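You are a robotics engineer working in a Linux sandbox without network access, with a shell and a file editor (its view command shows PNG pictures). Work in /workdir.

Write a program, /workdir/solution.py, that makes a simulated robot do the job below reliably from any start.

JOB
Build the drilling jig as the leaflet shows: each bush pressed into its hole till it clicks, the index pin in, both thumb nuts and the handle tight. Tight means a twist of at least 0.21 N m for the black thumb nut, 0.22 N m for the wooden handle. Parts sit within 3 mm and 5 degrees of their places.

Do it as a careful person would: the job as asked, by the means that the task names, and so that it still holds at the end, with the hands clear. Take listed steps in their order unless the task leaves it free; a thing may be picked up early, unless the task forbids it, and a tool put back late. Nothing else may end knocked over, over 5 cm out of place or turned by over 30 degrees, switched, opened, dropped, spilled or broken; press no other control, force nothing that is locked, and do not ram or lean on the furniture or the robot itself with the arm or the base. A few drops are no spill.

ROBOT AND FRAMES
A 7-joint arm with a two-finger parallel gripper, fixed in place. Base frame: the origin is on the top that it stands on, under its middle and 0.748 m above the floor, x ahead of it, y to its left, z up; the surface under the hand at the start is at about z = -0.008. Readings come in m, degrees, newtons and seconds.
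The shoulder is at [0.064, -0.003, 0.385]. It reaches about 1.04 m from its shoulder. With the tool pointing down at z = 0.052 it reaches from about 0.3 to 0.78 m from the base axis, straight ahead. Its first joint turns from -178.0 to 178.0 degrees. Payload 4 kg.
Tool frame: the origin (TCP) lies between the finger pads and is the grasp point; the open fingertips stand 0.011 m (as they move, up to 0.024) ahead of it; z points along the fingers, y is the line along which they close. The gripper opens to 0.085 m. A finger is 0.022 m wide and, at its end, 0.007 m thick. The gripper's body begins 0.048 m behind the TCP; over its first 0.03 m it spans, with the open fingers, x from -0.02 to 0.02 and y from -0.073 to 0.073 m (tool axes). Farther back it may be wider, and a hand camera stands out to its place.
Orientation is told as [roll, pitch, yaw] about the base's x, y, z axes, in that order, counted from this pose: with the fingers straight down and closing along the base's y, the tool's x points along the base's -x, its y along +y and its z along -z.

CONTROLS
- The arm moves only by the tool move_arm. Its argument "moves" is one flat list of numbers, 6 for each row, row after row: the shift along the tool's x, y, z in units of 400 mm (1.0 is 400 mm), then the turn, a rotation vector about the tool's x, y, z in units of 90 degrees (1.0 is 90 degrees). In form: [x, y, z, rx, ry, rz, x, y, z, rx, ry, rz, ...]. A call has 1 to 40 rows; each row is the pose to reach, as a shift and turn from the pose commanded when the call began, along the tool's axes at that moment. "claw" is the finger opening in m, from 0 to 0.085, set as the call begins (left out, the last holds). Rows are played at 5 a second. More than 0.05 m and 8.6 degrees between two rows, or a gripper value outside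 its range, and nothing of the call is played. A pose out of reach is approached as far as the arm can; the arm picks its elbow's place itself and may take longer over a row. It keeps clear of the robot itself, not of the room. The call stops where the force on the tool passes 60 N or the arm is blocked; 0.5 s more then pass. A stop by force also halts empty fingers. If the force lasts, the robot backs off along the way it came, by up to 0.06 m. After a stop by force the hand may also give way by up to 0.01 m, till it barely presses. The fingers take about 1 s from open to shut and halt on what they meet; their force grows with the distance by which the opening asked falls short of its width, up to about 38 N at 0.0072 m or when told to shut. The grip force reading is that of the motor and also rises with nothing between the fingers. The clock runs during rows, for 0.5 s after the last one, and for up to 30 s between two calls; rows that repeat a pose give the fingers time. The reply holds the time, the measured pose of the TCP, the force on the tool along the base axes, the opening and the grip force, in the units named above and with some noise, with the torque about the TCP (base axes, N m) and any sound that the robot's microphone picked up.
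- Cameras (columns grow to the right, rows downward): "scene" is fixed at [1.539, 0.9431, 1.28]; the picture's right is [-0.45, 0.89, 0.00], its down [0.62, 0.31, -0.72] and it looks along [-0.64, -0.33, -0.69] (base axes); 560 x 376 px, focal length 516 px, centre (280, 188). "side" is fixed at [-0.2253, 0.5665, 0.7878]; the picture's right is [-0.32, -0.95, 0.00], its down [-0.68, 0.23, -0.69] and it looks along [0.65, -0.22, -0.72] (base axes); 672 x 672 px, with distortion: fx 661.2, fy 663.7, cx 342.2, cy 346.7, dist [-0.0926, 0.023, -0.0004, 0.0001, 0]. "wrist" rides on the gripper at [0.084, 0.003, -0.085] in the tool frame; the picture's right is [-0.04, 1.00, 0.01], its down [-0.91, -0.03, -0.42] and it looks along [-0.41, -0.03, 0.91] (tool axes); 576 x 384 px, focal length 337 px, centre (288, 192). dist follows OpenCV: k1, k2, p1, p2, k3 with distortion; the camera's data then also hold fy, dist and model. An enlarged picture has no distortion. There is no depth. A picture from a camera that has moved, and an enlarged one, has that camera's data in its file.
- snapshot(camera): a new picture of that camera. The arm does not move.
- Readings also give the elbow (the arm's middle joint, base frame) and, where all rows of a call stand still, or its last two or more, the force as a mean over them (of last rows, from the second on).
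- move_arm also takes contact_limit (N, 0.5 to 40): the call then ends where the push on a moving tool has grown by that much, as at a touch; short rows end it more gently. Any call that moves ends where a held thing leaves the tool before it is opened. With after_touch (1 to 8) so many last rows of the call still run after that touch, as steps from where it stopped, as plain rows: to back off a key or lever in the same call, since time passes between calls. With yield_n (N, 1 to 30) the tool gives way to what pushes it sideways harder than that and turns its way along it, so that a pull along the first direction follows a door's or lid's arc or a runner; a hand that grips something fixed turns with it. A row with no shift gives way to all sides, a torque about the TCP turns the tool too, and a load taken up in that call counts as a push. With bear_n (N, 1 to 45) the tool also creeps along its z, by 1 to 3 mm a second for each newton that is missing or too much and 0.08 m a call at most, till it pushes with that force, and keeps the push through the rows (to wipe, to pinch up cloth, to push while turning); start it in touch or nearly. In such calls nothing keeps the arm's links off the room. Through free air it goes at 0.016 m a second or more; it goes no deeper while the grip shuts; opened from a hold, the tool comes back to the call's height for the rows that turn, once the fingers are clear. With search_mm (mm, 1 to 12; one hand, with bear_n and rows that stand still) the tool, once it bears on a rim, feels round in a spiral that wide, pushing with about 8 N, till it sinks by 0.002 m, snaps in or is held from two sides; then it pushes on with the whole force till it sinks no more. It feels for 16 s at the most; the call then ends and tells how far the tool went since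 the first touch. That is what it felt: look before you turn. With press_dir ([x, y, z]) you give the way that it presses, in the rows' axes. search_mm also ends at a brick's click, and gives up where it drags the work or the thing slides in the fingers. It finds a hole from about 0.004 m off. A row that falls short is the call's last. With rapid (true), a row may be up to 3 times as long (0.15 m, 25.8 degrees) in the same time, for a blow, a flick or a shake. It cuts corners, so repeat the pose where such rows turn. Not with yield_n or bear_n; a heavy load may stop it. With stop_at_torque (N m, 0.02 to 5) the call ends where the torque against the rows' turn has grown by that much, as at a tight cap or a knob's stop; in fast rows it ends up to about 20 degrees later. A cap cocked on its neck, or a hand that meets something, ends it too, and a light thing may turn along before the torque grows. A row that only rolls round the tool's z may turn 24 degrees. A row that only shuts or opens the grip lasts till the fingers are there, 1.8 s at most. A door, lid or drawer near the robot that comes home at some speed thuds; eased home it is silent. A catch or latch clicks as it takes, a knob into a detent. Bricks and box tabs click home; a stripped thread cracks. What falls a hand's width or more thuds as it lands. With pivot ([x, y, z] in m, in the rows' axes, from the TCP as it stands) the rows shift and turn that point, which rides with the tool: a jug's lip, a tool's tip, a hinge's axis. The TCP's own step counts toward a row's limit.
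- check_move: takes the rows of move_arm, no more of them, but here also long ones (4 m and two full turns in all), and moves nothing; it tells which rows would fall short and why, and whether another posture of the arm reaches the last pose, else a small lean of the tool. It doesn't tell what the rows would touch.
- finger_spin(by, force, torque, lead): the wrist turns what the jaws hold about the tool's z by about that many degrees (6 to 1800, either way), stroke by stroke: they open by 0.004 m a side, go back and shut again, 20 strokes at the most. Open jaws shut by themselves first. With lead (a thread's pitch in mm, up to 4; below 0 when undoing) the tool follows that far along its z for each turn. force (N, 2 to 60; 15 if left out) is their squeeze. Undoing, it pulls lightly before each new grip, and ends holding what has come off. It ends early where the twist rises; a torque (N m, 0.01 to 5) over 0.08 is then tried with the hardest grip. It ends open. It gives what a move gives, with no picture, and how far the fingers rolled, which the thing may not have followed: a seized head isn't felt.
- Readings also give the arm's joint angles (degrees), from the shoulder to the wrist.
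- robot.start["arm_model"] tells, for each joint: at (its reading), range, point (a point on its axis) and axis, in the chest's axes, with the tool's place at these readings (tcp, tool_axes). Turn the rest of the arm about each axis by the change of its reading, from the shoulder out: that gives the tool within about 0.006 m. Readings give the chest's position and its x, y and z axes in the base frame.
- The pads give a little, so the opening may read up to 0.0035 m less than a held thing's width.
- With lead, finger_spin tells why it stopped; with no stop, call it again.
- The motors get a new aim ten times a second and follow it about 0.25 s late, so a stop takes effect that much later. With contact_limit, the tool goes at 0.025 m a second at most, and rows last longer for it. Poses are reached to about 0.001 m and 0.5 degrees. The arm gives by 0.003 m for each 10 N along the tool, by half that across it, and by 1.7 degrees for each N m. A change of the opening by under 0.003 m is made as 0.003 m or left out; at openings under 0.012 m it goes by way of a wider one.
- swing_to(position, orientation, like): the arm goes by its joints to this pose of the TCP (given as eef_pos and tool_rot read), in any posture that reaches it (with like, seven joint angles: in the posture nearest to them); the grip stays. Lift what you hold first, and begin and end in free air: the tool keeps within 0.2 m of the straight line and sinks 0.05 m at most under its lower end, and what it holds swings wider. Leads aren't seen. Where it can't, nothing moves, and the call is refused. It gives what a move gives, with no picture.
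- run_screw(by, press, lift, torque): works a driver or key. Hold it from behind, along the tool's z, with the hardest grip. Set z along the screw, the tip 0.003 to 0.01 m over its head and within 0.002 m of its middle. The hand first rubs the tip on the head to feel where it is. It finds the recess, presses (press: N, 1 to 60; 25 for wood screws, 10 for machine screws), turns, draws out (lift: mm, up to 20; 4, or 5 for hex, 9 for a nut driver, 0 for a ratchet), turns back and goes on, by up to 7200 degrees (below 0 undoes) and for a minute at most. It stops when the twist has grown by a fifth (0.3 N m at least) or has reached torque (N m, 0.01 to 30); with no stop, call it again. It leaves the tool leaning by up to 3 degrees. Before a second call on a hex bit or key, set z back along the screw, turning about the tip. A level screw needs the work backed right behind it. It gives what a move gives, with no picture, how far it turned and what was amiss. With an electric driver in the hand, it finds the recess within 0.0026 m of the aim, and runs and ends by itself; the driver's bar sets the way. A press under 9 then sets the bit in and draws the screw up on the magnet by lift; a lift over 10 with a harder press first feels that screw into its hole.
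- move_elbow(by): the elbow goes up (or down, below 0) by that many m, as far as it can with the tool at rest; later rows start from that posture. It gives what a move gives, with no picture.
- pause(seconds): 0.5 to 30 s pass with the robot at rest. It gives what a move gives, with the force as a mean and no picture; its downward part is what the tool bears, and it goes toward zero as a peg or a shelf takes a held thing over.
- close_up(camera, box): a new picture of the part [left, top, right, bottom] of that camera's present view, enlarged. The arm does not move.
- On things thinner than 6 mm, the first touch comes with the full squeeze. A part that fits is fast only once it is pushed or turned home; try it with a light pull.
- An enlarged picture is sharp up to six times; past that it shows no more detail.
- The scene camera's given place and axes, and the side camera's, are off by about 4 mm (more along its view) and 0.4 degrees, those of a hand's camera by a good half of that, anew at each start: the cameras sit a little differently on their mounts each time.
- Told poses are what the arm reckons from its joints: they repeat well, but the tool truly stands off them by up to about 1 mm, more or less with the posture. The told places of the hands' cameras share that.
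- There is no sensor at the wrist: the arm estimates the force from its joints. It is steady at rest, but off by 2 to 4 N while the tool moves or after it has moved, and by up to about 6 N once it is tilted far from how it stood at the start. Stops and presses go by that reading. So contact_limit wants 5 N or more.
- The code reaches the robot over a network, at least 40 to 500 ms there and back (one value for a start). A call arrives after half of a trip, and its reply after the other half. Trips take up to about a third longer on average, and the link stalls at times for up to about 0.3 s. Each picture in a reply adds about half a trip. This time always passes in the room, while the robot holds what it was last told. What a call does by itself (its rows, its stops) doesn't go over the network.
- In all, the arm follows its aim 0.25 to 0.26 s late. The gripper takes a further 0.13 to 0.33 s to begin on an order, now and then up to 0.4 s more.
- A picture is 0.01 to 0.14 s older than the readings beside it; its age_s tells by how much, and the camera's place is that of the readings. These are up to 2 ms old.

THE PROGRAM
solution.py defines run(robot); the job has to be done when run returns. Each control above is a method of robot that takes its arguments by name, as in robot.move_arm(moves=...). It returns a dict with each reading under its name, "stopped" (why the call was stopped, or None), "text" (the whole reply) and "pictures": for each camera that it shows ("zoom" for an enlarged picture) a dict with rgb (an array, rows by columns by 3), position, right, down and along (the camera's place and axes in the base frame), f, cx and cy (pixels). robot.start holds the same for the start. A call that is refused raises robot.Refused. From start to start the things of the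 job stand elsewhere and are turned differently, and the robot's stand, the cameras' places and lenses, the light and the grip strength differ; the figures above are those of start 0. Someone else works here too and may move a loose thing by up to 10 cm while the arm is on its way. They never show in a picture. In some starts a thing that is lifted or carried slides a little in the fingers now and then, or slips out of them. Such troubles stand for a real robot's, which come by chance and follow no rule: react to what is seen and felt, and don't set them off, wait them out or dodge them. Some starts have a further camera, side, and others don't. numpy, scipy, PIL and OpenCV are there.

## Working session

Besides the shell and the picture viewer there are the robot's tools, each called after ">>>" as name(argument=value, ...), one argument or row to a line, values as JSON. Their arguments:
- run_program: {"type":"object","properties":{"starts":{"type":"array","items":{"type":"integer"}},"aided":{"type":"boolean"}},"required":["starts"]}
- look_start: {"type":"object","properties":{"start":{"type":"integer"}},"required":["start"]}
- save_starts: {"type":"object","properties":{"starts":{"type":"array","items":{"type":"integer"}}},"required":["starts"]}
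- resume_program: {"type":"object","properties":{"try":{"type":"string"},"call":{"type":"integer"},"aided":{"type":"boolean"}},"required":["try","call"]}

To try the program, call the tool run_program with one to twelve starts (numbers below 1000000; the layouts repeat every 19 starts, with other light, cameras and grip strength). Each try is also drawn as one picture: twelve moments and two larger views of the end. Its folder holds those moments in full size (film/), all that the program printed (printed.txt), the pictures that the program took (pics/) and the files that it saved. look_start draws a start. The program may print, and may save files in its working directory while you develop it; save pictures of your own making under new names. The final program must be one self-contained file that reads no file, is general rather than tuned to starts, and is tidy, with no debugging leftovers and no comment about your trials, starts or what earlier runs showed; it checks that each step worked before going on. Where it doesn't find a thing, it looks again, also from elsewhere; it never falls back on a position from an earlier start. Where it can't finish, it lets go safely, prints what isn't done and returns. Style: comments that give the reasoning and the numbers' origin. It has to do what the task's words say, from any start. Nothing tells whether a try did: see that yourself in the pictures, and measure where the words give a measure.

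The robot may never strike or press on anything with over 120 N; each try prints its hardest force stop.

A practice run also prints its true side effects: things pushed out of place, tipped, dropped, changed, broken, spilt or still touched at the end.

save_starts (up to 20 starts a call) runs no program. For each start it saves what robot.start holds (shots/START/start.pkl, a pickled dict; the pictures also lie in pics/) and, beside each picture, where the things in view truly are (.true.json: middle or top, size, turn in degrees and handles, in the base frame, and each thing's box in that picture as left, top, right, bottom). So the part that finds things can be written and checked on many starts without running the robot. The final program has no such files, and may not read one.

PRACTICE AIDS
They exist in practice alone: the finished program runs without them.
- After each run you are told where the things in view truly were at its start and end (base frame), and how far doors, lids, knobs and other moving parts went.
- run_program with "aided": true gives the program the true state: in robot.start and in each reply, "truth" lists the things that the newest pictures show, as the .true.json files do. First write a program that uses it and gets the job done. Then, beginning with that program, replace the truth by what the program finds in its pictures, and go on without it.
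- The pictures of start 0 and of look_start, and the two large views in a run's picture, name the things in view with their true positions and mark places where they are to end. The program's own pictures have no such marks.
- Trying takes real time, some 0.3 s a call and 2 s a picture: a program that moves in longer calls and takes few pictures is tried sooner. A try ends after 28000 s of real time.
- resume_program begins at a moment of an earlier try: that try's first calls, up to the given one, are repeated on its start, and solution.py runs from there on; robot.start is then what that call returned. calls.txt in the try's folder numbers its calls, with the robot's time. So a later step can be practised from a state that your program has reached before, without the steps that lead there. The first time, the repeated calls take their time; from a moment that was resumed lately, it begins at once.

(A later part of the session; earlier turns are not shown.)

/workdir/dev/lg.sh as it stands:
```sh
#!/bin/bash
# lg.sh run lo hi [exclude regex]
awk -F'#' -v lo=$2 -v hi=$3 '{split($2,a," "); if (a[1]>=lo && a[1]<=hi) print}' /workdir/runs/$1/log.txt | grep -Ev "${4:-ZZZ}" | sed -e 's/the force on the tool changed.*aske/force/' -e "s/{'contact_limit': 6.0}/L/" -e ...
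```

>>> run_program(
  starts=[4,8,9,10,15,16,17,18,0,13,21],
)

```text
start 4: the program ran to its end; ended at 1721 s after 756 calls; force stops 0; side effects: none; picture: runs/017_start4/film.png
truly, at the start (base frame, m): jig plate middle [0.55, 0.131, 0.023], turned -135.0 degrees; red index pin middle [0.521, 0.385, 0.012], turned -156.0 degrees; beech fence middle [0.628, 0.056, 0.001], turned -139.0 degrees; aluminium spacer middle [0.247, -0.147, -0.004], turned -72.0 degrees; aluminium spacer middle [0.344, 0.018, -0.004], turned -3.0 degrees; gold drill bush middle [0.731, 0.507, 0.001], turned 116.0 degrees; gold drill bush middle [0.365, 0.154, 0.001], turned -24.0 degrees; silver drill bush middle [0.754, 0.206, 0.001], turned 107.0 degrees; silver drill bush middle [0.856, 0.28, 0.001], turned -53.0 degrees; silver drill bush middle [0.515, 0.243, 0.001], turned -131.0 degrees; silver drill bush middle [0.921, 0.317, 0.001], turned 5.0 degrees; gold drill bush middle [0.525, 0.477, 0.001], turned 134.0 degrees; black thumb nut middle [0.506, -0.088, 0.001], turned 175.0 degrees; black thumb nut middle [0.468, -0.165, 0.001], turned 85.0 degrees; wooden handle middle [0.414, -0.06, 0.01], turned -104.0 degrees; leaflet middle [0.727, -0.059, 0.124], turned -134.0 degrees
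truly, at the end (base frame, m): jig plate middle [0.55, 0.131, 0.023], turned -135.0 degrees; red index pin middle [0.604, 0.235, 0.018], turned -170.0 degrees; beech fence middle [0.575, 0.106, 0.025], turned -135.0 degrees; aluminium spacer middle [0.515, 0.046, 0.038], turned -24.0 degrees; aluminium spacer middle [0.635, 0.167, 0.038], turned 37.0 degrees; gold drill bush middle [0.446, 0.076, 0.014], turned 86.0 degrees; gold drill bush middle [0.582, 0.212, 0.014], turned -74.0 degrees; silver drill bush middle [0.514, 0.144, 0.014], turned 72.0 degrees; silver drill bush middle [0.491, 0.122, 0.014], turned -86.0 degrees; silver drill bush middle [0.537, 0.167, 0.014], turned 153.0 degrees; silver drill bush middle [0.469, 0.099, 0.014], turned 32.0 degrees; gold drill bush middle [0.559, 0.189, 0.014], turned 164.0 degrees; black thumb nut middle [0.515, 0.046, 0.051], turned -154.0 degrees; black thumb nut middle [0.635, 0.166, 0.051], turned 108.0 degrees; wooden handle middle [0.575, 0.106, 0.065], turned -89.0 degrees; leaflet middle [0.727, -0.059, 0.124], turned -134.0 degrees
#753 The jig is built.
#753 real 1640 cpu 123 pics 159

start 8: the program ran to its end; ended at 2546 s after 1273 calls; force stops 0; side effects: none; picture: runs/017_start8/film.png
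truly, at the start (base frame, m): jig plate middle [0.595, 0.111, 0.026], turned -58.0 degrees; red index pin middle [0.674, -0.055, 0.015], turned 145.0 degrees; beech fence middle [0.346, 0.034, 0.004], turned 43.0 degrees; aluminium spacer middle [0.918, 0.148, -0.001], turned -101.0 degrees; aluminium spacer middle [0.606, 0.3, -0.001], turned -99.0 degrees; gold drill bush middle [0.511, -0.094, 0.004], turned 111.0 degrees; gold drill bush middle [0.442, 0.05, 0.004], turned -25.0 degrees; silver drill bush middle [0.276, -0.173, 0.004], turned 86.0 degrees; silver drill bush middle [0.637, -0.084, 0.004], turned -139.0 degrees; silver drill bush middle [0.328, -0.199, 0.004], turned 142.0 degrees; silver drill bush middle [0.555, -0.024, 0.004], turned 57.0 degrees; gold drill bush middle [0.462, -0.168, 0.004], turned -158.0 degrees; black thumb nut middle [0.707, 0.245, 0.004], turned -47.0 degrees; black thumb nut middle [0.745, 0.305, 0.004], turned 22.0 degrees; wooden handle middle [0.767, 0.407, 0.012], turned -124.0 degrees; drilled block middle [0.41, -0.079, 0.006], turned 64.0 degrees
truly, at the end (base frame, m): jig plate middle [0.594, 0.111, 0.026], turned -58.0 degrees; red index pin middle [0.505, 0.187, 0.021], turned 166.0 degrees; beech fence middle [0.624, 0.13, 0.028], turned 122.0 degrees; aluminium spacer middle [0.67, 0.058, 0.041], turned 171.0 degrees; aluminium spacer middle [0.579, 0.201, 0.041], turned -80.0 degrees; gold drill bush middle [0.539, 0.133, 0.017], turned -39.0 degrees; gold drill bush middle [0.522, 0.16, 0.017], turned -91.0 degrees; silver drill bush middle [0.573, 0.079, 0.017], turned -71.0 degrees; silver drill bush middle [0.556, 0.106, 0.017], turned -99.0 degrees; silver drill bush middle [0.608, 0.025,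 0.017], turned -71.0 degrees; silver drill bush middle [0.59, 0.052, 0.017], turned -76.0 degrees; gold drill bush middle [0.625, -0.002, 0.017], turned -114.0 degrees; black thumb nut middle [0.579, 0.202, 0.054], turned -72.0 degrees; black thumb nut middle [0.669, 0.058, 0.054], turned -5.0 degrees; wooden handle middle [0.501, -0.143, 0.026], turned 140.0 degrees; leaflet middle [0.414, 0.325, 0.127], turned 36.0 degrees
#213 the gold bush in hole 8 does not go in.
#216 the gold bush slipped out of the fingers.
#346 the silver bush is not where it was.
#791 the handle slipped out of the fingers.
#1267 TIME CAP
#1267 real 2700 cpu 612 pics 564

start 9: the program ran to its end; ended at 1926 s after 846 calls; force stops 0; side effects: none; picture: runs/017_start9/film.png
truly, at the start (base frame, m): jig plate middle [0.639, 0.067, 0.024], turned 161.0 degrees; red index pin middle [0.506, -0.087, 0.013], turned 40.0 degrees; beech fence middle [0.505, 0.325, 0.002], turned 45.0 degrees; aluminium spacer middle [0.636, 0.36, -0.003], turned 146.0 degrees; aluminium spacer middle [0.616, 0.312, -0.003], turned 156.0 degrees; gold drill bush middle [0.393, 0.158, 0.002], turned -28.0 degrees; gold drill bush middle [0.368, -0.259, 0.002], turned -35.0 degrees; silver drill bush middle [0.249, -0.113, 0.002], turned -98.0 degrees; silver drill bush middle [0.36, 0.109, 0.002], turned 75.0 degrees; silver drill bush middle [0.474, 0.218, 0.002], turned -64.0 degrees; silver drill bush middle [0.332, 0.042, 0.002], turned -40.0 degrees; gold drill bush middle [0.325, 0.14, 0.002], turned 8.0 degrees; black thumb nut middle [0.76, 0.257, 0.002], turned -57.0 degrees; black thumb nut middle [0.791, 0.214, 0.002], turned -129.0 degrees; wooden handle middle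 [0.705, 0.324, 0.011], turned 174.0 degrees; drilled block middle [0.389, -0.067, 0.004], turned 36.0 degrees
truly, at the end (base frame, m): jig plate middle [0.639, 0.067, 0.024], turned 161.0 degrees; red index pin middle [0.756, 0.065, 0.019], turned 55.0 degrees; beech fence middle [0.627, 0.034, 0.026], turned -19.0 degrees; aluminium spacer middle [0.547, 0.062, 0.039], turned -176.0 degrees; aluminium spacer middle [0.708, 0.008, 0.039], turned 108.0 degrees; gold drill bush middle [0.695, 0.085, 0.016], turned 143.0 degrees; gold drill bush middle [0.544, 0.136, 0.016], turned 90.0 degrees; silver drill bush middle [0.574, 0.126, 0.016], turned 157.0 degrees; silver drill bush middle [0.604, 0.116, 0.016], turned 117.0 degrees; silver drill bush middle [0.635, 0.105, 0.016], turned 105.0 degrees; silver drill bush middle [0.665, 0.095, 0.016], turned 128.0 degrees; gold drill bush middle [0.726, 0.075, 0.016], turned 147.0 degrees; black thumb nut middle [0.708, 0.007, 0.052], turned -101.0 degrees; black thumb nut middle [0.547, 0.061, 0.052], turned -142.0 degrees; wooden handle middle [0.628, 0.034, 0.066], turned 56.0 degrees; drilled block middle [0.389, -0.067, 0.004], turned 36.0 degrees
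#36 the leaflet could not be read.
#844 The jig is built.
#844 real 1767 cpu 117 pics 165

start 10: the program ran to its end; ended at 50 s after 26 calls; force stops 0; side effects: none; picture: runs/017_start10/film.png
truly, at the start (base frame, m): jig plate middle [0.512, 0.155, 0.027], turned 45.0 degrees; red index pin middle [0.456, -0.152, 0.016], turned -67.0 degrees; beech fence middle [0.427, 0.242, 0.005], turned -125.0 degrees; aluminium spacer middle [0.687, 0.189, 0.0], turned 32.0 degrees; aluminium spacer middle [0.703, 0.285, 0.0], turned -66.0 degrees; gold drill bush middle [0.321, 0.119, 0.005], turned -119.0 degrees; gold drill bush middle [0.556, 0.044, 0.005], turned -72.0 degrees; silver drill bush middle [0.397, -0.19, 0.005], turned -77.0 degrees; silver drill bush middle [0.5, -0.012, 0.005], turned -160.0 degrees; silver drill bush middle [0.529, -0.104, 0.005], turned -33.0 degrees; silver drill bush middle [0.155, -0.007, 0.005], turned 105.0 degrees; gold drill bush middle [0.289, 0.015, 0.005], turned 105.0 degrees; black thumb nut middle [0.662, 0.093, 0.005], turned -83.0 degrees; black thumb nut middle [0.691, 0.336, 0.005], turned 169.0 degrees; wooden handle middle [0.586, 0.348, 0.014], turned 49.0 degrees; drilled block middle [0.362, -0.09, 0.007], turned 51.0 degrees
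truly, at the end (base frame, m): jig plate middle [0.512, 0.155, 0.027], turned 45.0 degrees; red index pin middle [0.456, -0.152, 0.016], turned -67.0 degrees; beech fence middle [0.427, 0.242, 0.005], turned -125.0 degrees; aluminium spacer middle [0.687, 0.189, 0.0], turned 32.0 degrees; aluminium spacer middle [0.703, 0.285, 0.0], turned -66.0 degrees; gold drill bush middle [0.321, 0.119, 0.005], turned -119.0 degrees; gold drill bush middle [0.556, 0.044, 0.005], turned -72.0 degrees; silver drill bush middle [0.397, -0.19, 0.005], turned -77.0 degrees; silver drill bush middle [0.5, -0.012, 0.005], turned -160.0 degrees; silver drill bush middle [0.529, -0.104, 0.005], turned -33.0 degrees; silver drill bush middle [0.155, -0.007, 0.005], turned 105.0 degrees; gold drill bush middle [0.289, 0.015, 0.005], turned 105.0 degrees; black thumb nut middle [0.662, 0.093, 0.005], turned -83.0 degrees; black thumb nut middle [0.691, 0.336, 0.005], turned 169.0 degrees; wooden handle middle [0.586, 0.348, 0.014], turned 49.0 degrees; leaflet middle [0.316, 0.348, 0.129], turned 46.0 degrees
#24 the arm cannot get there.
#24 the arm cannot get there.
#24 Giving up: the arm cannot get there.
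#26 Not done: all of the jig.
#26 real 61 cpu 10 pics 9

start 15: the program ran to its end; ended at 1916 s after 854 calls; force stops 0; side effects: none; picture: runs/017_start15/film.png
truly, at the start (base frame, m): jig plate middle [0.432, -0.132, 0.026], turned 27.0 degrees; red index pin middle [0.32, 0.042, 0.015], turned 119.0 degrees; beech fence middle [0.595, -0.016, 0.004], turned -49.0 degrees; aluminium spacer middle [0.718, -0.172, -0.001], turned -17.0 degrees; aluminium spacer middle [0.611, -0.157, -0.001], turned -166.0 degrees; gold drill bush middle [0.171, -0.103, 0.004], turned -64.0 degrees; gold drill bush middle [0.348, 0.276, 0.004], turned -177.0 degrees; silver drill bush middle [0.163, 0.085, 0.004], turned 101.0 degrees; silver drill bush middle [0.356, 0.194, 0.004], turned 61.0 degrees; silver drill bush middle [0.395, 0.234, 0.004], turned 51.0 degrees; silver drill bush middle [0.251, -0.079, 0.004], turned 28.0 degrees; gold drill bush middle [0.37, 0.0, 0.004], turned -60.0 degrees; black thumb nut middle [0.459, -0.309, 0.004], turned -104.0 degrees; black thumb nut middle [0.527, -0.221, 0.004], turned -55.0 degrees; wooden handle middle [0.614, -0.285, 0.013], turned -71.0 degrees; leaflet middle [0.668, 0.138, 0.127], turned -50.0 degrees
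truly, at the end (base frame, m): jig plate middle [0.432, -0.132, 0.026], turned 27.0 degrees; red index pin middle [0.348, -0.213, 0.021], turned 89.0 degrees; beech fence middle [0.416, -0.1, 0.028], turned -153.0 degrees; aluminium spacer middle [0.341, -0.138, 0.041], turned -95.0 degrees; aluminium spacer middle [0.492, -0.062, 0.041], turned -111.0 degrees; gold drill bush middle [0.404, -0.184, 0.017], turned -82.0 degrees; gold drill bush middle [0.376, -0.199, 0.017], turned 51.0 degrees; silver drill bush middle [0.462, -0.156, 0.017], turned 173.0 degrees; silver drill bush middle [0.519, -0.127, 0.017], turned 171.0 degrees; silver drill bush middle [0.49, -0.141, 0.017], turned 75.0 degrees; silver drill bush middle [0.433, -0.17, 0.017], turned 54.0 degrees; gold drill bush middle [0.547, -0.113, 0.017], turned 108.0 degrees; black thumb nut middle [0.492, -0.062, 0.054], turned -94.0 degrees; black thumb nut middle [0.34, -0.138, 0.054], turned -90.0 degrees; wooden handle middle [0.416, -0.1, 0.068], turned -48.0 degrees; leaflet middle [0.668, 0.138, 0.127], turned -50.0 degrees
#78 the gold bush is not where it was.
#853 The jig is built.
#853 real 1804 cpu 164 pics 181

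start 16: the program ran to its end; ended at 1715 s after 748 calls; force stops 0; side effects: none; picture: runs/017_start16/film.png
truly, at the start (base frame, m): jig plate middle [0.06, -0.567, 0.025], turned 41.0 degrees; red index pin middle [-0.153, -0.383, 0.014], turned 112.0 degrees; beech fence middle [0.19, -0.383, 0.003], turned -40.0 degrees; aluminium spacer middle [0.282, -0.545, -0.002], turned 67.0 degrees; aluminium spacer middle [0.296, -0.397, -0.002], turned 126.0 degrees; gold drill bush middle [0.07, -0.222, 0.003], turned 21.0 degrees; gold drill bush middle [0.023, -0.391, 0.003], turned -124.0 degrees; silver drill bush middle [-0.18, -0.209, 0.003], turned 164.0 degrees; silver drill bush middle [-0.087, -0.499, 0.003], turned 117.0 degrees; silver drill bush middle [0.013, -0.261, 0.003], turned 118.0 degrees; silver drill bush middle [-0.018, -0.442, 0.003], turned 69.0 degrees; gold drill bush middle [-0.016, -0.211, 0.003], turned -77.0 degrees; black thumb nut middle [0.362, -0.484, 0.003], turned -87.0 degrees; black thumb nut middle [0.413, -0.77, 0.003], turned 52.0 degrees; wooden handle middle [0.408, -0.582, 0.012], turned 56.0 degrees; leaflet middle [0.332, -0.227, 0.126], turned -40.0 degrees
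truly, at the end (base frame, m): jig plate middle [0.06, -0.567, 0.025], turned 41.0 degrees; red index pin middle [-0.002, -0.667, 0.02], turned -175.0 degrees; beech fence middle [0.038, -0.54, 0.027], turned -139.0 degrees; aluminium spacer middle [0.102, -0.485, 0.04], turned 31.0 degrees; aluminium spacer middle [-0.027, -0.596, 0.04], turned 48.0 degrees; gold drill bush middle [0.022, -0.646, 0.016], turned 20.0 degrees; gold drill bush middle [0.047, -0.625, 0.016], turned -22.0 degrees; silver drill bush middle [0.095, -0.583, 0.016], turned -143.0 degrees; silver drill bush middle [0.119, -0.562, 0.016], turned 22.0 degrees; silver drill bush middle [0.071, -0.604, 0.016], turned 118.0 degrees; silver drill bush middle [0.144, -0.541, 0.016], turned 30.0 degrees; gold drill bush middle [0.168, -0.52, 0.016], turned 0.0 degrees; black thumb nut middle [-0.027, -0.596, 0.053], turned -131.0 degrees; black thumb nut middle [0.102, -0.485, 0.053], turned -108.0 degrees; wooden handle middle [0.037, -0.54, 0.067], turned -9.0 degrees; drilled block middle [-0.066, -0.311, 0.005], turned -40.0 degrees
#746 The jig is built.
#746 real 1619 cpu 113 pics 143

start 17: the program ran to its end; ended at 2001 s after 789 calls; force stops 0; side effects: none; picture: runs/017_start17/film.png
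truly, at the start (base frame, m): jig plate middle [0.511, 0.24, 0.031], turned -14.0 degrees; red index pin middle [0.199, 0.394, 0.02], turned 79.0 degrees; beech fence middle [0.438, 0.369, 0.009], turned 168.0 degrees; aluminium spacer middle [0.805, 0.314, 0.004], turned -86.0 degrees; aluminium spacer middle [0.594, 0.433, 0.004], turned -39.0 degrees; gold drill bush middle [0.399, 0.057, 0.009], turned 21.0 degrees; gold drill bush middle [0.313, 0.168, 0.009], turned 96.0 degrees; silver drill bush middle [0.338, 0.281, 0.009], turned -96.0 degrees; silver drill bush middle [0.234, 0.013, 0.009], turned 79.0 degrees; silver drill bush middle [0.12, 0.4, 0.009], turned -21.0 degrees; silver drill bush middle [0.252, 0.34, 0.009], turned -44.0 degrees; gold drill bush middle [0.323, 0.23, 0.009], turned 168.0 degrees; black thumb nut middle [0.653, 0.02, 0.009], turned 171.0 degrees; black thumb nut middle [0.564, 0.105, 0.009], turned -13.0 degrees; wooden handle middle [0.757, 0.155, 0.018], turned 116.0 degrees; drilled block middle [0.166, 0.21, 0.011], turned -167.0 degrees
truly, at the end (base frame, m): jig plate middle [0.511, 0.241, 0.031], turned -14.0 degrees; red index pin middle [0.394, 0.234, 0.026], turned 39.0 degrees; beech fence middle [0.52, 0.276, 0.033], turned 166.0 degrees; aluminium spacer middle [0.602, 0.254, 0.046], turned 171.0 degrees; aluminium spacer middle [0.438, 0.297, 0.046], turned -25.0 degrees; gold drill bush middle [0.456, 0.219, 0.022], turned -42.0 degrees; gold drill bush middle [0.611, 0.179, 0.022], turned -171.0 degrees; silver drill bush middle [0.487, 0.211, 0.022], turned -45.0 degrees; silver drill bush middle [0.518, 0.203, 0.022], turned 55.0 degrees; silver drill bush middle [0.58, 0.187, 0.022], turned -158.0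 degrees; silver drill bush middle [0.549, 0.195, 0.022], turned 165.0 degrees; gold drill bush middle [0.425, 0.227, 0.022], turned -44.0 degrees; black thumb nut middle [0.602, 0.254, 0.059], turned -171.0 degrees; black thumb nut middle [0.438, 0.296, 0.059], turned -8.0 degrees; wooden handle middle [0.52, 0.275, 0.073], turned 91.0 degrees; leaflet middle [0.358, 0.543, 0.132], turned -2.0 degrees
#27 the leaflet is not where it was.
#35 the leaflet is not where it was.
#311 the silver bush slipped out of the fingers.
#788 The jig is built.
#788 real 1802 cpu 171 pics 200

start 18: the program ran to its end; ended at 1788 s after 804 calls; force stops 0; side effects: none; picture: runs/017_start18/film.png
truly, at the start (base frame, m): jig plate middle [0.551, 0.151, 0.026], turned 43.0 degrees; red index pin middle [0.44, 0.029, 0.015], turned -148.0 degrees; beech fence middle [0.47, 0.253, 0.004], turned -144.0 degrees; aluminium spacer middle [0.575, -0.054, -0.001], turned -100.0 degrees; aluminium spacer middle [0.66, 0.467, -0.001], turned 19.0 degrees; gold drill bush middle [0.51, -0.017, 0.004], turned -110.0 degrees; gold drill bush middle [0.678, 0.11, 0.004], turned -172.0 degrees; silver drill bush middle [0.399, -0.21, 0.004], turned -138.0 degrees; silver drill bush middle [0.529, -0.131, 0.004], turned 148.0 degrees; silver drill bush middle [0.596, -0.185, 0.004], turned 171.0 degrees; silver drill bush middle [0.239, -0.052, 0.004], turned 73.0 degrees; gold drill bush middle [0.309, 0.088, 0.004], turned -11.0 degrees; black thumb nut middle [0.666, 0.278, 0.004], turned 134.0 degrees; black thumb nut middle [0.706, 0.412, 0.004], turned -22.0 degrees; wooden handle middle [0.74, 0.326, 0.013], turned 17.0 degrees; leaflet middle [0.376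, 0.362, 0.128], turned 41.0 degrees
truly, at the end (base frame, m): jig plate middle [0.551, 0.151, 0.026], turned 43.0 degrees; red index pin middle [0.493, 0.049, 0.021], turned -147.0 degrees; beech fence middle [0.527, 0.176, 0.028], turned -137.0 degrees; aluminium spacer middle [0.589, 0.234, 0.041], turned -86.0 degrees; aluminium spacer middle [0.464, 0.119, 0.041], turned -26.0 degrees; gold drill bush middle [0.657, 0.202, 0.017], turned -104.0 degrees; gold drill bush middle [0.516, 0.071, 0.017], turned -80.0 degrees; silver drill bush middle [0.61, 0.158, 0.017], turned 115.0 degrees; silver drill bush middle [0.633, 0.18, 0.017], turned -153.0 degrees; silver drill bush middle [0.586, 0.136, 0.017], turned 94.0 degrees; silver drill bush middle [0.563, 0.115, 0.017], turned -138.0 degrees; gold drill bush middle [0.54, 0.093, 0.017], turned 100.0 degrees; black thumb nut middle [0.589, 0.235, 0.054], turned 117.0 degrees; black thumb nut middle [0.465, 0.119, 0.054], turned -62.0 degrees; wooden handle middle [0.527, 0.177, 0.068], turned -40.0 degrees; leaflet middle [0.376, 0.362, 0.128], turned 41.0 degrees
#404 the silver bush is not where it was.
#803 The jig is built.
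#803 real 1670 cpu 126 pics 165

start 0: the program ran to its end; ended at 1775 s after 747 calls; force stops 0; side effects: none; picture: runs/017_start0/film.png
truly, at the start (base frame, m): jig plate middle [0.413, 0.254, 0.023], turned -176.0 degrees; red index pin middle [0.81, 0.407, 0.012], turned 61.0 degrees; beech fence middle [0.456, 0.151, 0.001], turned -179.0 degrees; aluminium spacer middle [0.075, 0.409, -0.004], turned 122.0 degrees; aluminium spacer middle [0.235, 0.529, -0.004], turned 118.0 degrees; gold drill bush middle [0.444, 0.36, 0.001], turned 60.0 degrees; gold drill bush middle [0.764, 0.163, 0.001], turned -34.0 degrees; silver drill bush middle [0.689, 0.133, 0.001], turned -140.0 degrees; silver drill bush middle [0.432, 0.437, 0.001], turned -28.0 degrees; silver drill bush middle [0.643, 0.203, 0.001], turned -73.0 degrees; silver drill bush middle [0.526, 0.361, 0.001], turned 78.0 degrees; gold drill bush middle [0.631, 0.385, 0.001], turned -17.0 degrees; black thumb nut middle [0.387, 0.377, 0.001], turned -173.0 degrees; black thumb nut middle [0.057, 0.355, 0.001], turned 72.0 degrees; wooden handle middle [0.193, 0.301, 0.01], turned 45.0 degrees; drilled block middle [0.692, 0.291, 0.003], turned 179.0 degrees
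truly, at the end (base frame, m): jig plate middle [0.413, 0.254, 0.023], turned -176.0 degrees; red index pin middle [0.523, 0.297, 0.018], turned 175.0 degrees; beech fence middle [0.416, 0.219, 0.025], turned -176.0 degrees; aluminium spacer middle [0.331, 0.214, 0.038], turned 14.0 degrees; aluminium spacer middle [0.501, 0.225, 0.038], turned 62.0 degrees; gold drill bush middle [0.299, 0.281, 0.014], turned 124.0 degrees; gold drill bush middle [0.49, 0.295, 0.014], turned -23.0 degrees; silver drill bush middle [0.395, 0.288, 0.014], turned -31.0 degrees; silver drill bush middle [0.363, 0.286, 0.014], turned 8.0 degrees; silver drill bush middle [0.427, 0.29, 0.014], turned -11.0 degrees; silver drill bush middle [0.331, 0.284, 0.014], turned 32.0 degrees; gold drill bush middle [0.459, 0.293, 0.014], turned -9.0 degrees; black thumb nut middle [0.331, 0.213, 0.051], turned 157.0 degrees; black thumb nut middle [0.5, 0.225, 0.051], turned 6.0 degrees; wooden handle middle [0.416, 0.219, 0.065], turned 92.0 degrees; leaflet middle [0.483, -0.028, 0.125], turned -179.0 degrees
#324 the silver bush slipped out of the fingers.
#564 the thumb nut is not where it was.
#747 The jig is built.
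#747 real 1685 cpu 151 pics 179

start 13: the program ran to its end; ended at 1588 s after 672 calls; force stops 0; side effects: none; picture: runs/017_start13/film.png
truly, at the start (base frame, m): jig plate middle [0.471, 0.161, 0.026], turned 44.0 degrees; red index pin middle [0.376, -0.122, 0.015], turned -38.0 degrees; beech fence middle [0.388, 0.231, 0.004], turned -133.0 degrees; aluminium spacer middle [0.645, 0.082, -0.001], turned -38.0 degrees; aluminium spacer middle [0.805, 0.271, -0.001], turned -17.0 degrees; gold drill bush middle [0.156, -0.101, 0.004], turned -172.0 degrees; gold drill bush middle [0.527, 0.007, 0.004], turned -30.0 degrees; silver drill bush middle [0.189, 0.021, 0.004], turned -175.0 degrees; silver drill bush middle [0.41, -0.13, 0.004], turned -134.0 degrees; silver drill bush middle [0.573, -0.031, 0.004], turned -161.0 degrees; silver drill bush middle [0.303, 0.03, 0.004], turned 91.0 degrees; gold drill bush middle [0.223, -0.197, 0.004], turned -140.0 degrees; black thumb nut middle [0.687, 0.385, 0.004], turned 60.0 degrees; black thumb nut middle [0.589, 0.079, 0.004], turned -148.0 degrees; wooden handle middle [0.727, 0.267, 0.013], turned -33.0 degrees; leaflet middle [0.312, 0.36, 0.128], turned 49.0 degrees
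truly, at the end (base frame, m): jig plate middle [0.471, 0.161, 0.026], turned 44.0 degrees; red index pin middle [0.415, 0.058, 0.021], turned 10.0 degrees; beech fence middle [0.447, 0.186, 0.028], turned -135.0 degrees; aluminium spacer middle [0.509, 0.245, 0.041], turned -23.0 degrees; aluminium spacer middle [0.386, 0.127, 0.041], turned 112.0 degrees; gold drill bush middle [0.461, 0.102, 0.017], turned 88.0 degrees; gold drill bush middle [0.438, 0.08, 0.017], turned -53.0 degrees; silver drill bush middle [0.507, 0.147, 0.017], turned 77.0 degrees; silver drill bush middle [0.553, 0.191, 0.017], turned -126.0 degrees; silver drill bush middle [0.53, 0.169, 0.017], turned -109.0 degrees; silver drill bush middle [0.484, 0.125, 0.017], turned 50.0 degrees; gold drill bush middle [0.576, 0.214, 0.017], turned -82.0 degrees; black thumb nut middle [0.508, 0.245, 0.054], turned 43.0 degrees; black thumb nut middle [0.386, 0.127, 0.054], turned -157.0 degrees; wooden handle middle [0.447, 0.186, 0.068], turned -7.0 degrees; leaflet middle [0.312, 0.36, 0.128], turned 49.0 degrees
#671 The jig is built.
#671 real 1565 cpu 117 pics 145

start 21: the program ran to its end; ended at 1889 s after 889 calls; force stops 0; side effects: none; picture: runs/017_start21/film.png
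truly, at the start (base frame, m): jig plate middle [0.171, -0.552, 0.028], turned -46.0 degrees; red index pin middle [-0.198, -0.35, 0.017], turned 152.0 degrees; beech fence middle [0.309, -0.525, 0.006], turned -43.0 degrees; aluminium spacer middle [0.491, -0.577, 0.001], turned 42.0 degrees; aluminium spacer middle [0.032, -0.592, 0.001], turned 87.0 degrees; gold drill bush middle [0.073, -0.331, 0.006], turned -64.0 degrees; gold drill bush middle [-0.008, -0.57, 0.006], turned -74.0 degrees; silver drill bush middle [0.073, -0.645, 0.006], turned 76.0 degrees; silver drill bush middle [0.194, -0.399, 0.006], turned 29.0 degrees; silver drill bush middle [0.027, -0.258, 0.006], turned 1.0 degrees; silver drill bush middle [0.152, -0.336, 0.006], turned -120.0 degrees; gold drill bush middle [-0.045, -0.61, 0.006], turned -34.0 degrees; black thumb nut middle [0.317, -0.756, 0.006], turned -26.0 degrees; black thumb nut middle [0.161, -0.712, 0.006], turned 161.0 degrees; wooden handle middle [0.39, -0.729, 0.015], turned -108.0 degrees; drilled block middle [-0.033, -0.399, 0.008], turned -46.0 degrees
truly, at the end (base frame, m): jig plate middle [0.171, -0.552, 0.028], turned -46.0 degrees; red index pin middle [0.069, -0.495, 0.023], turned -176.0 degrees; beech fence middle [0.197, -0.529, 0.03], turned -46.0 degrees; aluminium spacer middle [0.138, -0.466, 0.043], turned -49.0 degrees; aluminium spacer middle [0.255, -0.59, 0.043], turned 81.0 degrees; gold drill bush middle [0.091, -0.518, 0.019], turned -131.0 degrees; gold drill bush middle [0.113, -0.541, 0.019], turned 14.0 degrees; silver drill bush middle [0.201, -0.634, 0.019], turned -148.0 degrees; silver drill bush middle [0.157, -0.588, 0.019], turned 119.0 degrees; silver drill bush middle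 [0.179, -0.611, 0.019], turned 105.0 degrees; silver drill bush middle [0.135, -0.565, 0.019], turned 161.0 degrees; gold drill bush middle [0.224, -0.657, 0.019], turned 31.0 degrees; black thumb nut middle [0.255, -0.589, 0.056], turned -35.0 degrees; black thumb nut middle [0.138, -0.466, 0.056], turned 142.0 degrees; wooden handle middle [0.197, -0.528, 0.07], turned -161.0 degrees; leaflet middle [0.362, -0.356, 0.129], turned -48.0 degrees
#279 the silver bush slipped out of the fingers.
#486 the silver bush slipped out of the fingers.
#646 the spacer is not where it was.
#888 The jig is built.
#888 real 1833 cpu 197 pics 222
```

```bash
cd /workdir && dev/lg.sh 017_start10 0 30 | head -50; echo; dev/lg.sh 017_start8 775 860 | head -90
```

```text
 1.1 #2 calibrate()
 4.1 #4 view([539. 67.2 0. ], 0.56, (10, 0, 20))
 8.0 #6 find_flat(pic1, jig plate, Assembly, 0, -, aslant=False) = ([513. 155.8 -3.8] t0.0 y45.2, 0.9264, 1) [0.5s]
 8.0 #6 find_flat(pic1, fence, Flat, 0, -, aslant=False) = ([428.3 242.7 -3. ] t0.0 y55.0, 0.9999, 0.6369) [0.3s]
 8.0 #6 find_flat(pic1, drilled block, Flat, 0, -, aslant=False) = ([363.1 -90.6 -5.2] t0.0 y-128.8, 0.9992, 1) [0.5s]
 8.0 #6 view([524.4 185.2 0. ], 0.56, (10, 0, 20))
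 11.4 #8 find_flat(pic2, leaflet, Flat, 0, -, aslant=False) = ([386. 281.4 -1.5] t0.0 y46.0, 1, 0.5059) [0.7s]
 11.4 #8 track pic2 Asse d [ 0.31 -0.52 -0.9 ] 0.01 share 0.95
 11.4 #8 track pic2 Flat d [-0.48 -0.38 -2.89] 0.0 share 1.00
 11.4 #8 track pic2 Flat d [-0.04 0.02 0.42] -0.05 share 0.99
 11.4 #8 view([ 544.6 -123.2 0. ], 0.56, (10, 0, 20))
 15.9 #10 find_flat(pic3, leaflet, Flat, 0, -, aslant=False) = ([454.2 -11. 0.6] t0.0 y-128.7, 0.6136, 0.859) [0.6s]
 15.9 #10 track pic3 Flat d [-0.09 -0.99 -0.01] -0.06 share 0.99
 15.9 #10 view([255.4 139.3 0. ], 0.56, (10, 0, 20))
 19.9 #12 find_flat(pic4, leaflet, Flat, 0, -, aslant=False) = ([339.3 300.3 -0.3] t0.0 y-134.3, 0.6962, 0.8432) [0.7s]
 19.9 #12 track pic4 Asse d [-0.48 0.14 2.03] -0.1 share 0.91
 19.9 #12 track pic4 Flat d [0.45 0.07 1.87] -0.09 share 1.00
 19.9 #12 track pic4 Flat d [0.55 0.71 0.61] -0.02 share 0.97
 19.9 #12 view([793.1 235.5 0. ], 0.56, (10, 0, 20))
 27.5 #15 find_flat(pic5, leaflet, Flat, 0, -, aslant=False) = ([387.1 278.6 0.4] t0.0 y45.7, 0.987, 0.4704) [0.6s]
 27.5 #15 track pic5 Asse d [-0.14 -2.01 -0.95] -0.16 share 0.89
 27.5 #15 view([ 822.7 -105.9 0. ], 0.56, (10, 0, 20))
 30.8 #17 find_flat(pic6, leaflet, Flat, 0, -, aslant=False) = ([ 916.7 -229.7 -0. ] t0.0 y47.5, 0.9984, 0.6212) [0.3s]
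 30.8 #17 feel_table()
 30.8 #17 inspect(<jig plate [512.7 153.4 -3.6] t0.0 y45.0>)
 30.8 #17 view([512.7 153.4 8.4], 0.3, (15, 25, 5, 35), of=<jig plate [512.7 153.4 -3.6] t0.0 y45.0>)
 36.3 #20 track pic7 Asse d [ 0.19 1.17 -0.16] 0.21 share 0.93
 36.3 #21 track pic8 Asse d [0. 0.05 0.07] 0.0 share 0.92
 36.3 #21 track pic8 Flat d [-0.47 -0.81 -0.67] -0.01 share 1.00
 36.3 #21 track pic8 Flat d [-0.57 -0.39 0.6 ] -0.01 share 1.00
 36.3 #21 = <jig plate [512.9 154.6 -3.7] t0.0 y45.2> [1.5s]
 47.1 #24 . move_arm L [513.1 154.9 43.8] F [-1.3, -1.6, -0.2] Tz 0.03 w 0.0 stopped in row 23: the force on the tool changed by as much as was ask 
 47.1 #24 read_leaflet()
 47.1 #24 view([ 906.8 -166.4 86.3], 0.42, (35, 25, 15, 5), [ 86. 103. 120. 138. 155. 172. 189.], <leaflet [ 916.7 -229.7 -4.3] t0.0 y47.5>)
 47.1 #24 !! view the arm cannot get there
 47.1 #24 !! read_leaflet the arm cannot get there
 47.1 #24 PRINT Trying again: the arm cannot get there.
 47.1 #24 read_leaflet()
 47.1 #24 view([ 906.8 -166.4 86.3], 0.42, (35, 25, 15, 5), [ 86. 103. 120. 138. 155. 172. 189.], <leaflet [ 916.7 -229.7 -4.3] t0.0 y47.5>)
 47.1 #24 !! view the arm cannot get there
 47.1 #24 !! read_leaflet the arm cannot get there
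 47.1 #24 PRINT Trying again: the arm cannot get there.
 47.1 #24 read_leaflet()
 47.1 #24 view([ 906.8 -166.4 86.3], 0.42, (35, 25, 15, 5), [ 86. 103. 120. 138. 155. 172. 189.], <leaflet [ 916.7 -229.7 -4.3] t0.0 y47.5>)
 47.1 #24 !! view the arm cannot get there
 47.1 #24 !! read_leaflet the arm cannot get there
 47.1 #24 PRINT Trying again: the arm cannot get there.
 47.1 #24 read_leaflet()
 47.1 #24 view([ 906.8 -166.4 86.3], 0.42, (35, 25, 15, 5), [ 86. 103. 120. 138. 155. 172. 189.], <leaflet [ 916.7 -229.7 -4.3] t0.0 y47.5>)
 47.1 #24 !! view the arm cannot get there

 1650.8 #775 identify(pic177, [ 553.9 -135.4 -6. ], all, -) = (handle, [ 579.6 -152.1 5.6] t79.0 y151.5, 0.9998) [1.2s]
 1650.8 #776 track pic178 Asse d [ 0.02 -0.27 0.85] -0.02 share 0.96
 1650.8 #776 track pic178 Flat d [-0.95 1.94 -0.31] -0.09 share 0.99
 1650.8 #776 = <handle [ 579.6 -152.1 5.6] t79.0 y151.5> [2.5s]
 1650.8 #776 plan(<handle [ 579.6 -152.1 5.6] t79.0 y151.5>, the handle on the middle stud) = grasp 6.7 lean 35 o64 w40 hold [29.6 0. 50.8] t136.0 y-180.0 [0.2s]
 1665.2 #782 track pic179 Turn d [ 0.55 -0.05 0.06] -0.01 share 0.94
 1672.5 #787 . move_arm L [ 533.9 -126.7 30.5] F [0.9, -1.4, 1.4] Tz 0.29 w 0.064 
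 1675.8 #789 = True [2.9s]
 1675.8 #789 insert(the handle on the middle stud)
 1675.8 #790 track_in_hand pic180 ndar d [-0.25 -0.3 0.11] [ 0.04 0.01 -0.04] share 0.93
 1675.8 #790 ROUTE 3 maxz 0.22 off 0.02 len 0.47 direct 0.27 dq 117
 1678.5 #791 . swing_to {} [ 533.1 -126.5 154.7] F [3.7, -0.2, 0.8] Tz -0.31 w 0.0 the held thing left the tool; the commanded pose is now the measured o {'heard': 'thud'}
 1678.5 #791 PRINT Trying again: the handle slipped out of the fingers.
 1678.5 #791 assemble(the handle on the middle stud)
 1678.5 #791 bring_within_reach()
 1678.5 #791 view([ 533.1 -126.5 -6. ], 0.42, (20, 30, 10, -15))
 1687.0 #795 track pic181 Asse d [0.84 1.03 0.12] 0.04 share 0.94
 1687.0 #795 track pic181 Flat d [ 0.6 1.03 -0.38] 0.06 share 0.99
 1687.0 #796 identify(pic182, [ 489. -154.9 -6. ], all, -) = (handle, [509. -99.1 5.8] t79.0 y-109.3, 0.5321) [1.0s]
 1687.0 #797 identify(pic183, [525.9 231.5 19.1], all, -) = (silver bush, [514.3 229.1 25. ] t79.4 y20.1, 0.4626) [1.2s]
 1687.0 #798 identify(pic184, [406.6 -4.8 15.8], all, -) = (None, None, 0) [1.1s]
 1687.0 #799 identify(pic185, [396.8 -52.4 15.8], all, -) = (None, None, 0) [0.9s]
 1687.0 #800 identify(pic186, [381.4 -88.8 15.8], all, -) = (None, None, 0) [0.8s]
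 1687.0 #800 view([559.9 -10.6 -6. ], 0.42, (20, 30, 10, -15))
 1698.3 #802 track pic187 Flat d [0.89 0.77 0.47] 0.21 share 1.00
 1698.3 #802 track pic187 Asse d [-0.26 -0. 0.01] 0.01 share 0.94
 1698.3 #802 track pic187 Flat d [-0.4 0.18 -0.44] -0.05 share 1.00
 1698.3 #803 identify(pic188, [ 479.7 -137.3 -6. ], all, -) = (handle, [ 505.1 -181.4 5.8] t79.0 y105.8, 0.5838) [1.2s]
 1698.3 #804 identify(pic189, [526.3 222.4 19.1], all, -) = (None, None, 0) [1.0s]
 1698.3 #805 identify(pic190, [409.3 -0.6 15.4], all, -) = (handle, [405.7 -57.6 27.1] t79.0 y64.4, 0.428) [0.9s]
 1698.3 #806 identify(pic191, [ 349.1 -132.2 15.4], all, -) = (silver bush, [ 370.4 -129.6 21.3] t79.4 y-116.9, 0.4621) [1.0s]
 1698.3 #807 identify(pic192, [ 410.7 -140.6 15.4], all, -) = (None, None, 0) [0.9s]
 1698.3 #808 identify(pic193, [381.3 -86. 15.4], all, -) = (None, None, 0) [0.9s]
 1698.3 #809 identify(pic194, [398.1 -49.6 15.4], all, -) = (None, None, 0) [0.9s]
 1698.3 #809 view([ 458.2 -302.4 -6. ], 0.42, (20, 30, 10, -15))
 1713.4 #811 track pic195 Asse d [ 0.91 -0.23 0.95] 0.05 share 0.90
 1713.4 #811 track pic195 Flat d [1.63 0.24 0.59] 0.11 share 0.98
 1713.4 #812 identify(pic196, [ 496.7 -129. -6. ], all, -) = (handle, [ 527.4 -110.4 5.8] t79.0 y-135.8, 0.6855) [1.0s]
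 1713.4 #813 identify(pic197, [477.4 -37.9 15.9], all, -) = (None, None, 0) [1.1s]
 1713.4 #814 identify(pic198, [449.4 -11.3 15.9], all, -) = (None, None, 0) [1.0s]
 1713.4 #814 view([294.3 52.1 -6. ], 0.42, (20, 30, 10, -15))
 1723.5 #817 identify(pic200, [386. -1.3 -6. ], all, -) = (handle, [385.5 -42.7 5.8] t79.0 y61.8, 0.5044) [1.2s]
 1723.5 #818 identify(pic201, [ 120. -131.5 102. ], all, -) = (silver bush, [ 134.5 -106.5 111. ] t90.0 y-69.5, 0.4092) [1.1s]
 1723.5 #819 identify(pic202, [395.7 0.2 15.9], all, -) = (silver bush, [400.6 -1.9 24.9] t90.0 y62.7, 0.455) [1.2s]
 1723.5 #820 identify(pic203, [ 338.3 -116. 15.9], all, -) = (silver bush, [ 349.1 -129.7 24.9] t90.0 y154.0, 0.4754) [1.0s]
 1723.5 #820 view([826.9 -69.1 -6. ], 0.42, (20, 30, 10, -15))
 1743.2 #824 view([ 721. -395. -6.], 0.42, (20, 30, 10, -15))
 1746.9 #826 view([ 181.9 -206.7 -6. ], 0.42, (20, 30, 10, -15))
 1753.6 #830 identify(pic207, [ 201.8 -439.7 -6. ], all, -) = (None, None, 0) [1.1s]
 1753.6 #831 identify(pic208, [-201.4 -200.3 -6. ], all, -) = (handle, [-221.7 -213.3 5.9] t79.0 y100.5, 0.4488) [1.1s]
 1753.6 #832 identify(pic209, [ -34.8 -180.7 -6. ], all, -) = (silver bush, [ -40.3 -176. 3. ] t90.0 y-80.7, 0.4825) [1.0s]
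 1753.6 #833 identify(pic210, [ 169.6 -610.5 -6. ], all, -) = (handle, [ 123.7 -585.3 5.8] t79.0 y-15.5, 0.4266) [0.9s]
 1753.6 #834 identify(pic211, [ 147.2 -574.1 -6. ], all, -) = (None, None, 0) [1.0s]
 1753.6 #835 identify(pic212, [-131.4 -278.7 -6. ], all, -) = (None, None, 0) [1.2s]
 1753.6 #836 identify(pic213, [ 136. -623.1 -6. ], all, -) = (None, None, 0) [1.2s]
 1753.6 #837 identify(pic214, [ 10. -485.9 -6. ], all, -) = (silver bush, [ 39.7 -501.8 3.1] t90.0 y133.7, 0.5002) [1.1s]
 1753.6 #838 identify(pic215, [-130. -197.5 -6. ], all, -) = (None, None, 0) [1.1s]
 1753.6 #839 identify(pic216, [ -99.2 -191.9 -6. ], all, -) = (None, None, 0) [1.0s]
 1753.6 #840 identify(pic217, [ -48.8 -424.3 -6. ], all, -) = (None, None, 0) [1.0s]
 1753.6 #841 identify(pic218, [ 158.4 -537.7 -6. ], all, -) = (silver bush, [ 164.2 -536. 3. ] t90.0 y159.1, 0.5686) [1.0s]
 1753.6 #842 identify(pic219, [ -71.2 -354.3 -6. ], all, -) = (handle, [ -95.2 -347.4 5.8] t79.0 y-19.6, 0.4198) [1.0s]
 1753.6 #843 identify(pic220, [ 166.8 -508.3 -6. ], all, -) = (silver bush, [ 166.1 -530.9 3. ] t90.0 y159.0, 0.5285) [1.0s]
 1753.6 #844 identify(pic221, [-111.8 -310.9 -6. ], all, -) = (handle, [-110.8 -328.8 5.9] t79.0 y106.7, 0.4038) [1.0s]
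 1753.6 #845 identify(pic222, [ -89.4 -375.3 -6. ], all, -) = (handle, [ -92.5 -343.5 5.9] t79.0 y-26.1, 0.4101) [1.1s]
 1753.6 #846 identify(pic223, [ 57.6 -142.5 102. ], all, -) = (silver bush, [ 42.7 -139.6 102. ] t0.0 y-0.0, 0.4245) [1.0s]
 1753.6 #847 identify(pic224, [-81. -50.1 102. ], all, -) = (None, None, 0) [1.0s]
 1753.6 #847 view([470.7 285.2 -6. ], 0.42, (20, 30, 10, -15))
 1786.3 #850 track pic225 Asse d [-1.45 -2.14 -0.07] -0.03 share 0.94
 1786.3 #851 identify(pic226, [ 497.9 -127.5 -6. ], all, -) = (handle, [ 511.1 -190.6 5.8] t79.0 y109.7, 0.5152) [1.1s]
 1786.3 #852 identify(pic227, [628.8 93.1 38. ], all, -) = (gold bush, [616.8 72.4 46.9] t90.0 y30.4, 0.4458) [0.9s]
 1786.3 #853 identify(pic228, [531.6 97.5 20. ], all, -) = (silver bush, [561.7 93.6 25.8] t79.4 y-149.0, 0.5674) [0.9s]
 1786.3 #854 identify(pic229, [583.4 14.9 20. ], all, -) = (silver bush, [593.4 43.2 25.8] t79.4 y-148.7, 0.6346) [1.0s]
 1786.3 #855 identify(pic230, [597.4 -7.5 20. ], all, -) = (silver bush, [623.4 -4.7 25.8] t79.4 y-148.8, 0.591) [0.9s]
 1786.3 #856 identify(pic231, [514.8 124.1 20. ], all, -) = (silver bush, [544.7 120.8 25.8] t79.4 y-148.7, 0.5935) [1.0s]
 1786.3 #857 identify(pic232, [563.8 47.1 20. ], all, -) = (silver bush, [576.5 70.3 25.8] t79.4 y-148.3, 0.6958) [1.0s]
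 1786.3 #858 identify(pic233, [548.4 70.9 20. ], all, -) = (silver bush, [558.9 98.1 25.8] t79.4 y-148.8, 0.5873) [1.0s]
 1786.3 #859 identify(pic234, [498. 150.7 20. ], all, -) = (silver bush, [507.7 179.7 25.9] t79.4 y-148.5, 0.5119) [1.0s]
 1786.3 #859 view([780.9 270.5 -6. ], 0.42, (20, 30, 10, -15))
```

View /workdir/runs/017_start8/film.png

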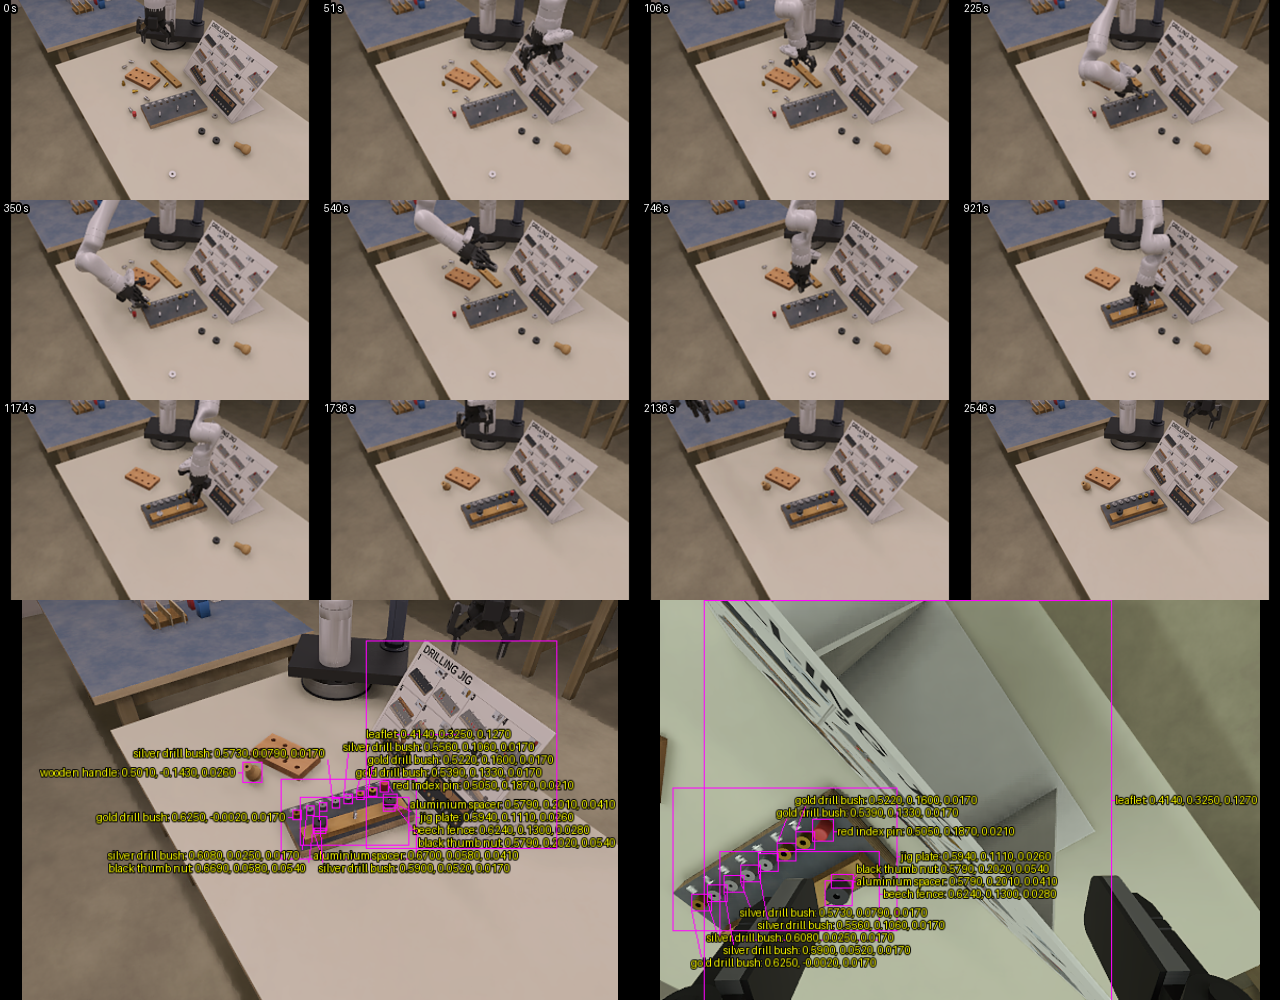

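```bash
cd /workdir && cat dev/show.py | head -40; BARE=1 python dev/show.py 017_start8:182,188,196,226 017_start10:2,5,6
```

```text
"""show.py run[:i,j,k|who] ... : logged pictures with what the program believed"""
import sys; sys.path.insert(0,'/workdir/dev')
from lib import *
ims=[]
for a in sys.argv[1:]:
    run,sel=a.split(':'); L=load(run); P=L['pics']
    idx=[]
    for s in sel.split(','):
        if s[0]=='#': lo,hi=map(int,s[1:].split('-')); idx+=[i for i,d in enumerate(P) if lo<=d['call']<=hi]
        elif s[0].isdigit(): r=list(map(int,s.split('-'))); idx+=range(r[0],r[-1]+1)
        else: idx+=[i for i,d in enumerate(P) if d['who']==s]
    for i in idx:
        d=P[i]; p=lpic(d); n=P[min(i+1,len(P)-1)]
        items=[(jig_shape([]) if k=='jig plate' else KIND[k].shape,T) for k,T in n['things']]
        if d['load']: l=n['load'] or d['load']; items.append((KIND[l[0]].shape,d['tool']@l[1]))
        ims.append(draw(p,[] if os.environ.get('BARE') else items,text=f"{run} {i} #{d['call']} {d['who']}"))
mont(ims,'/workdir/view/a.png',min(len(ims),3 if len(ims)<10 else 4),None if len(ims)<10 else 480)
```

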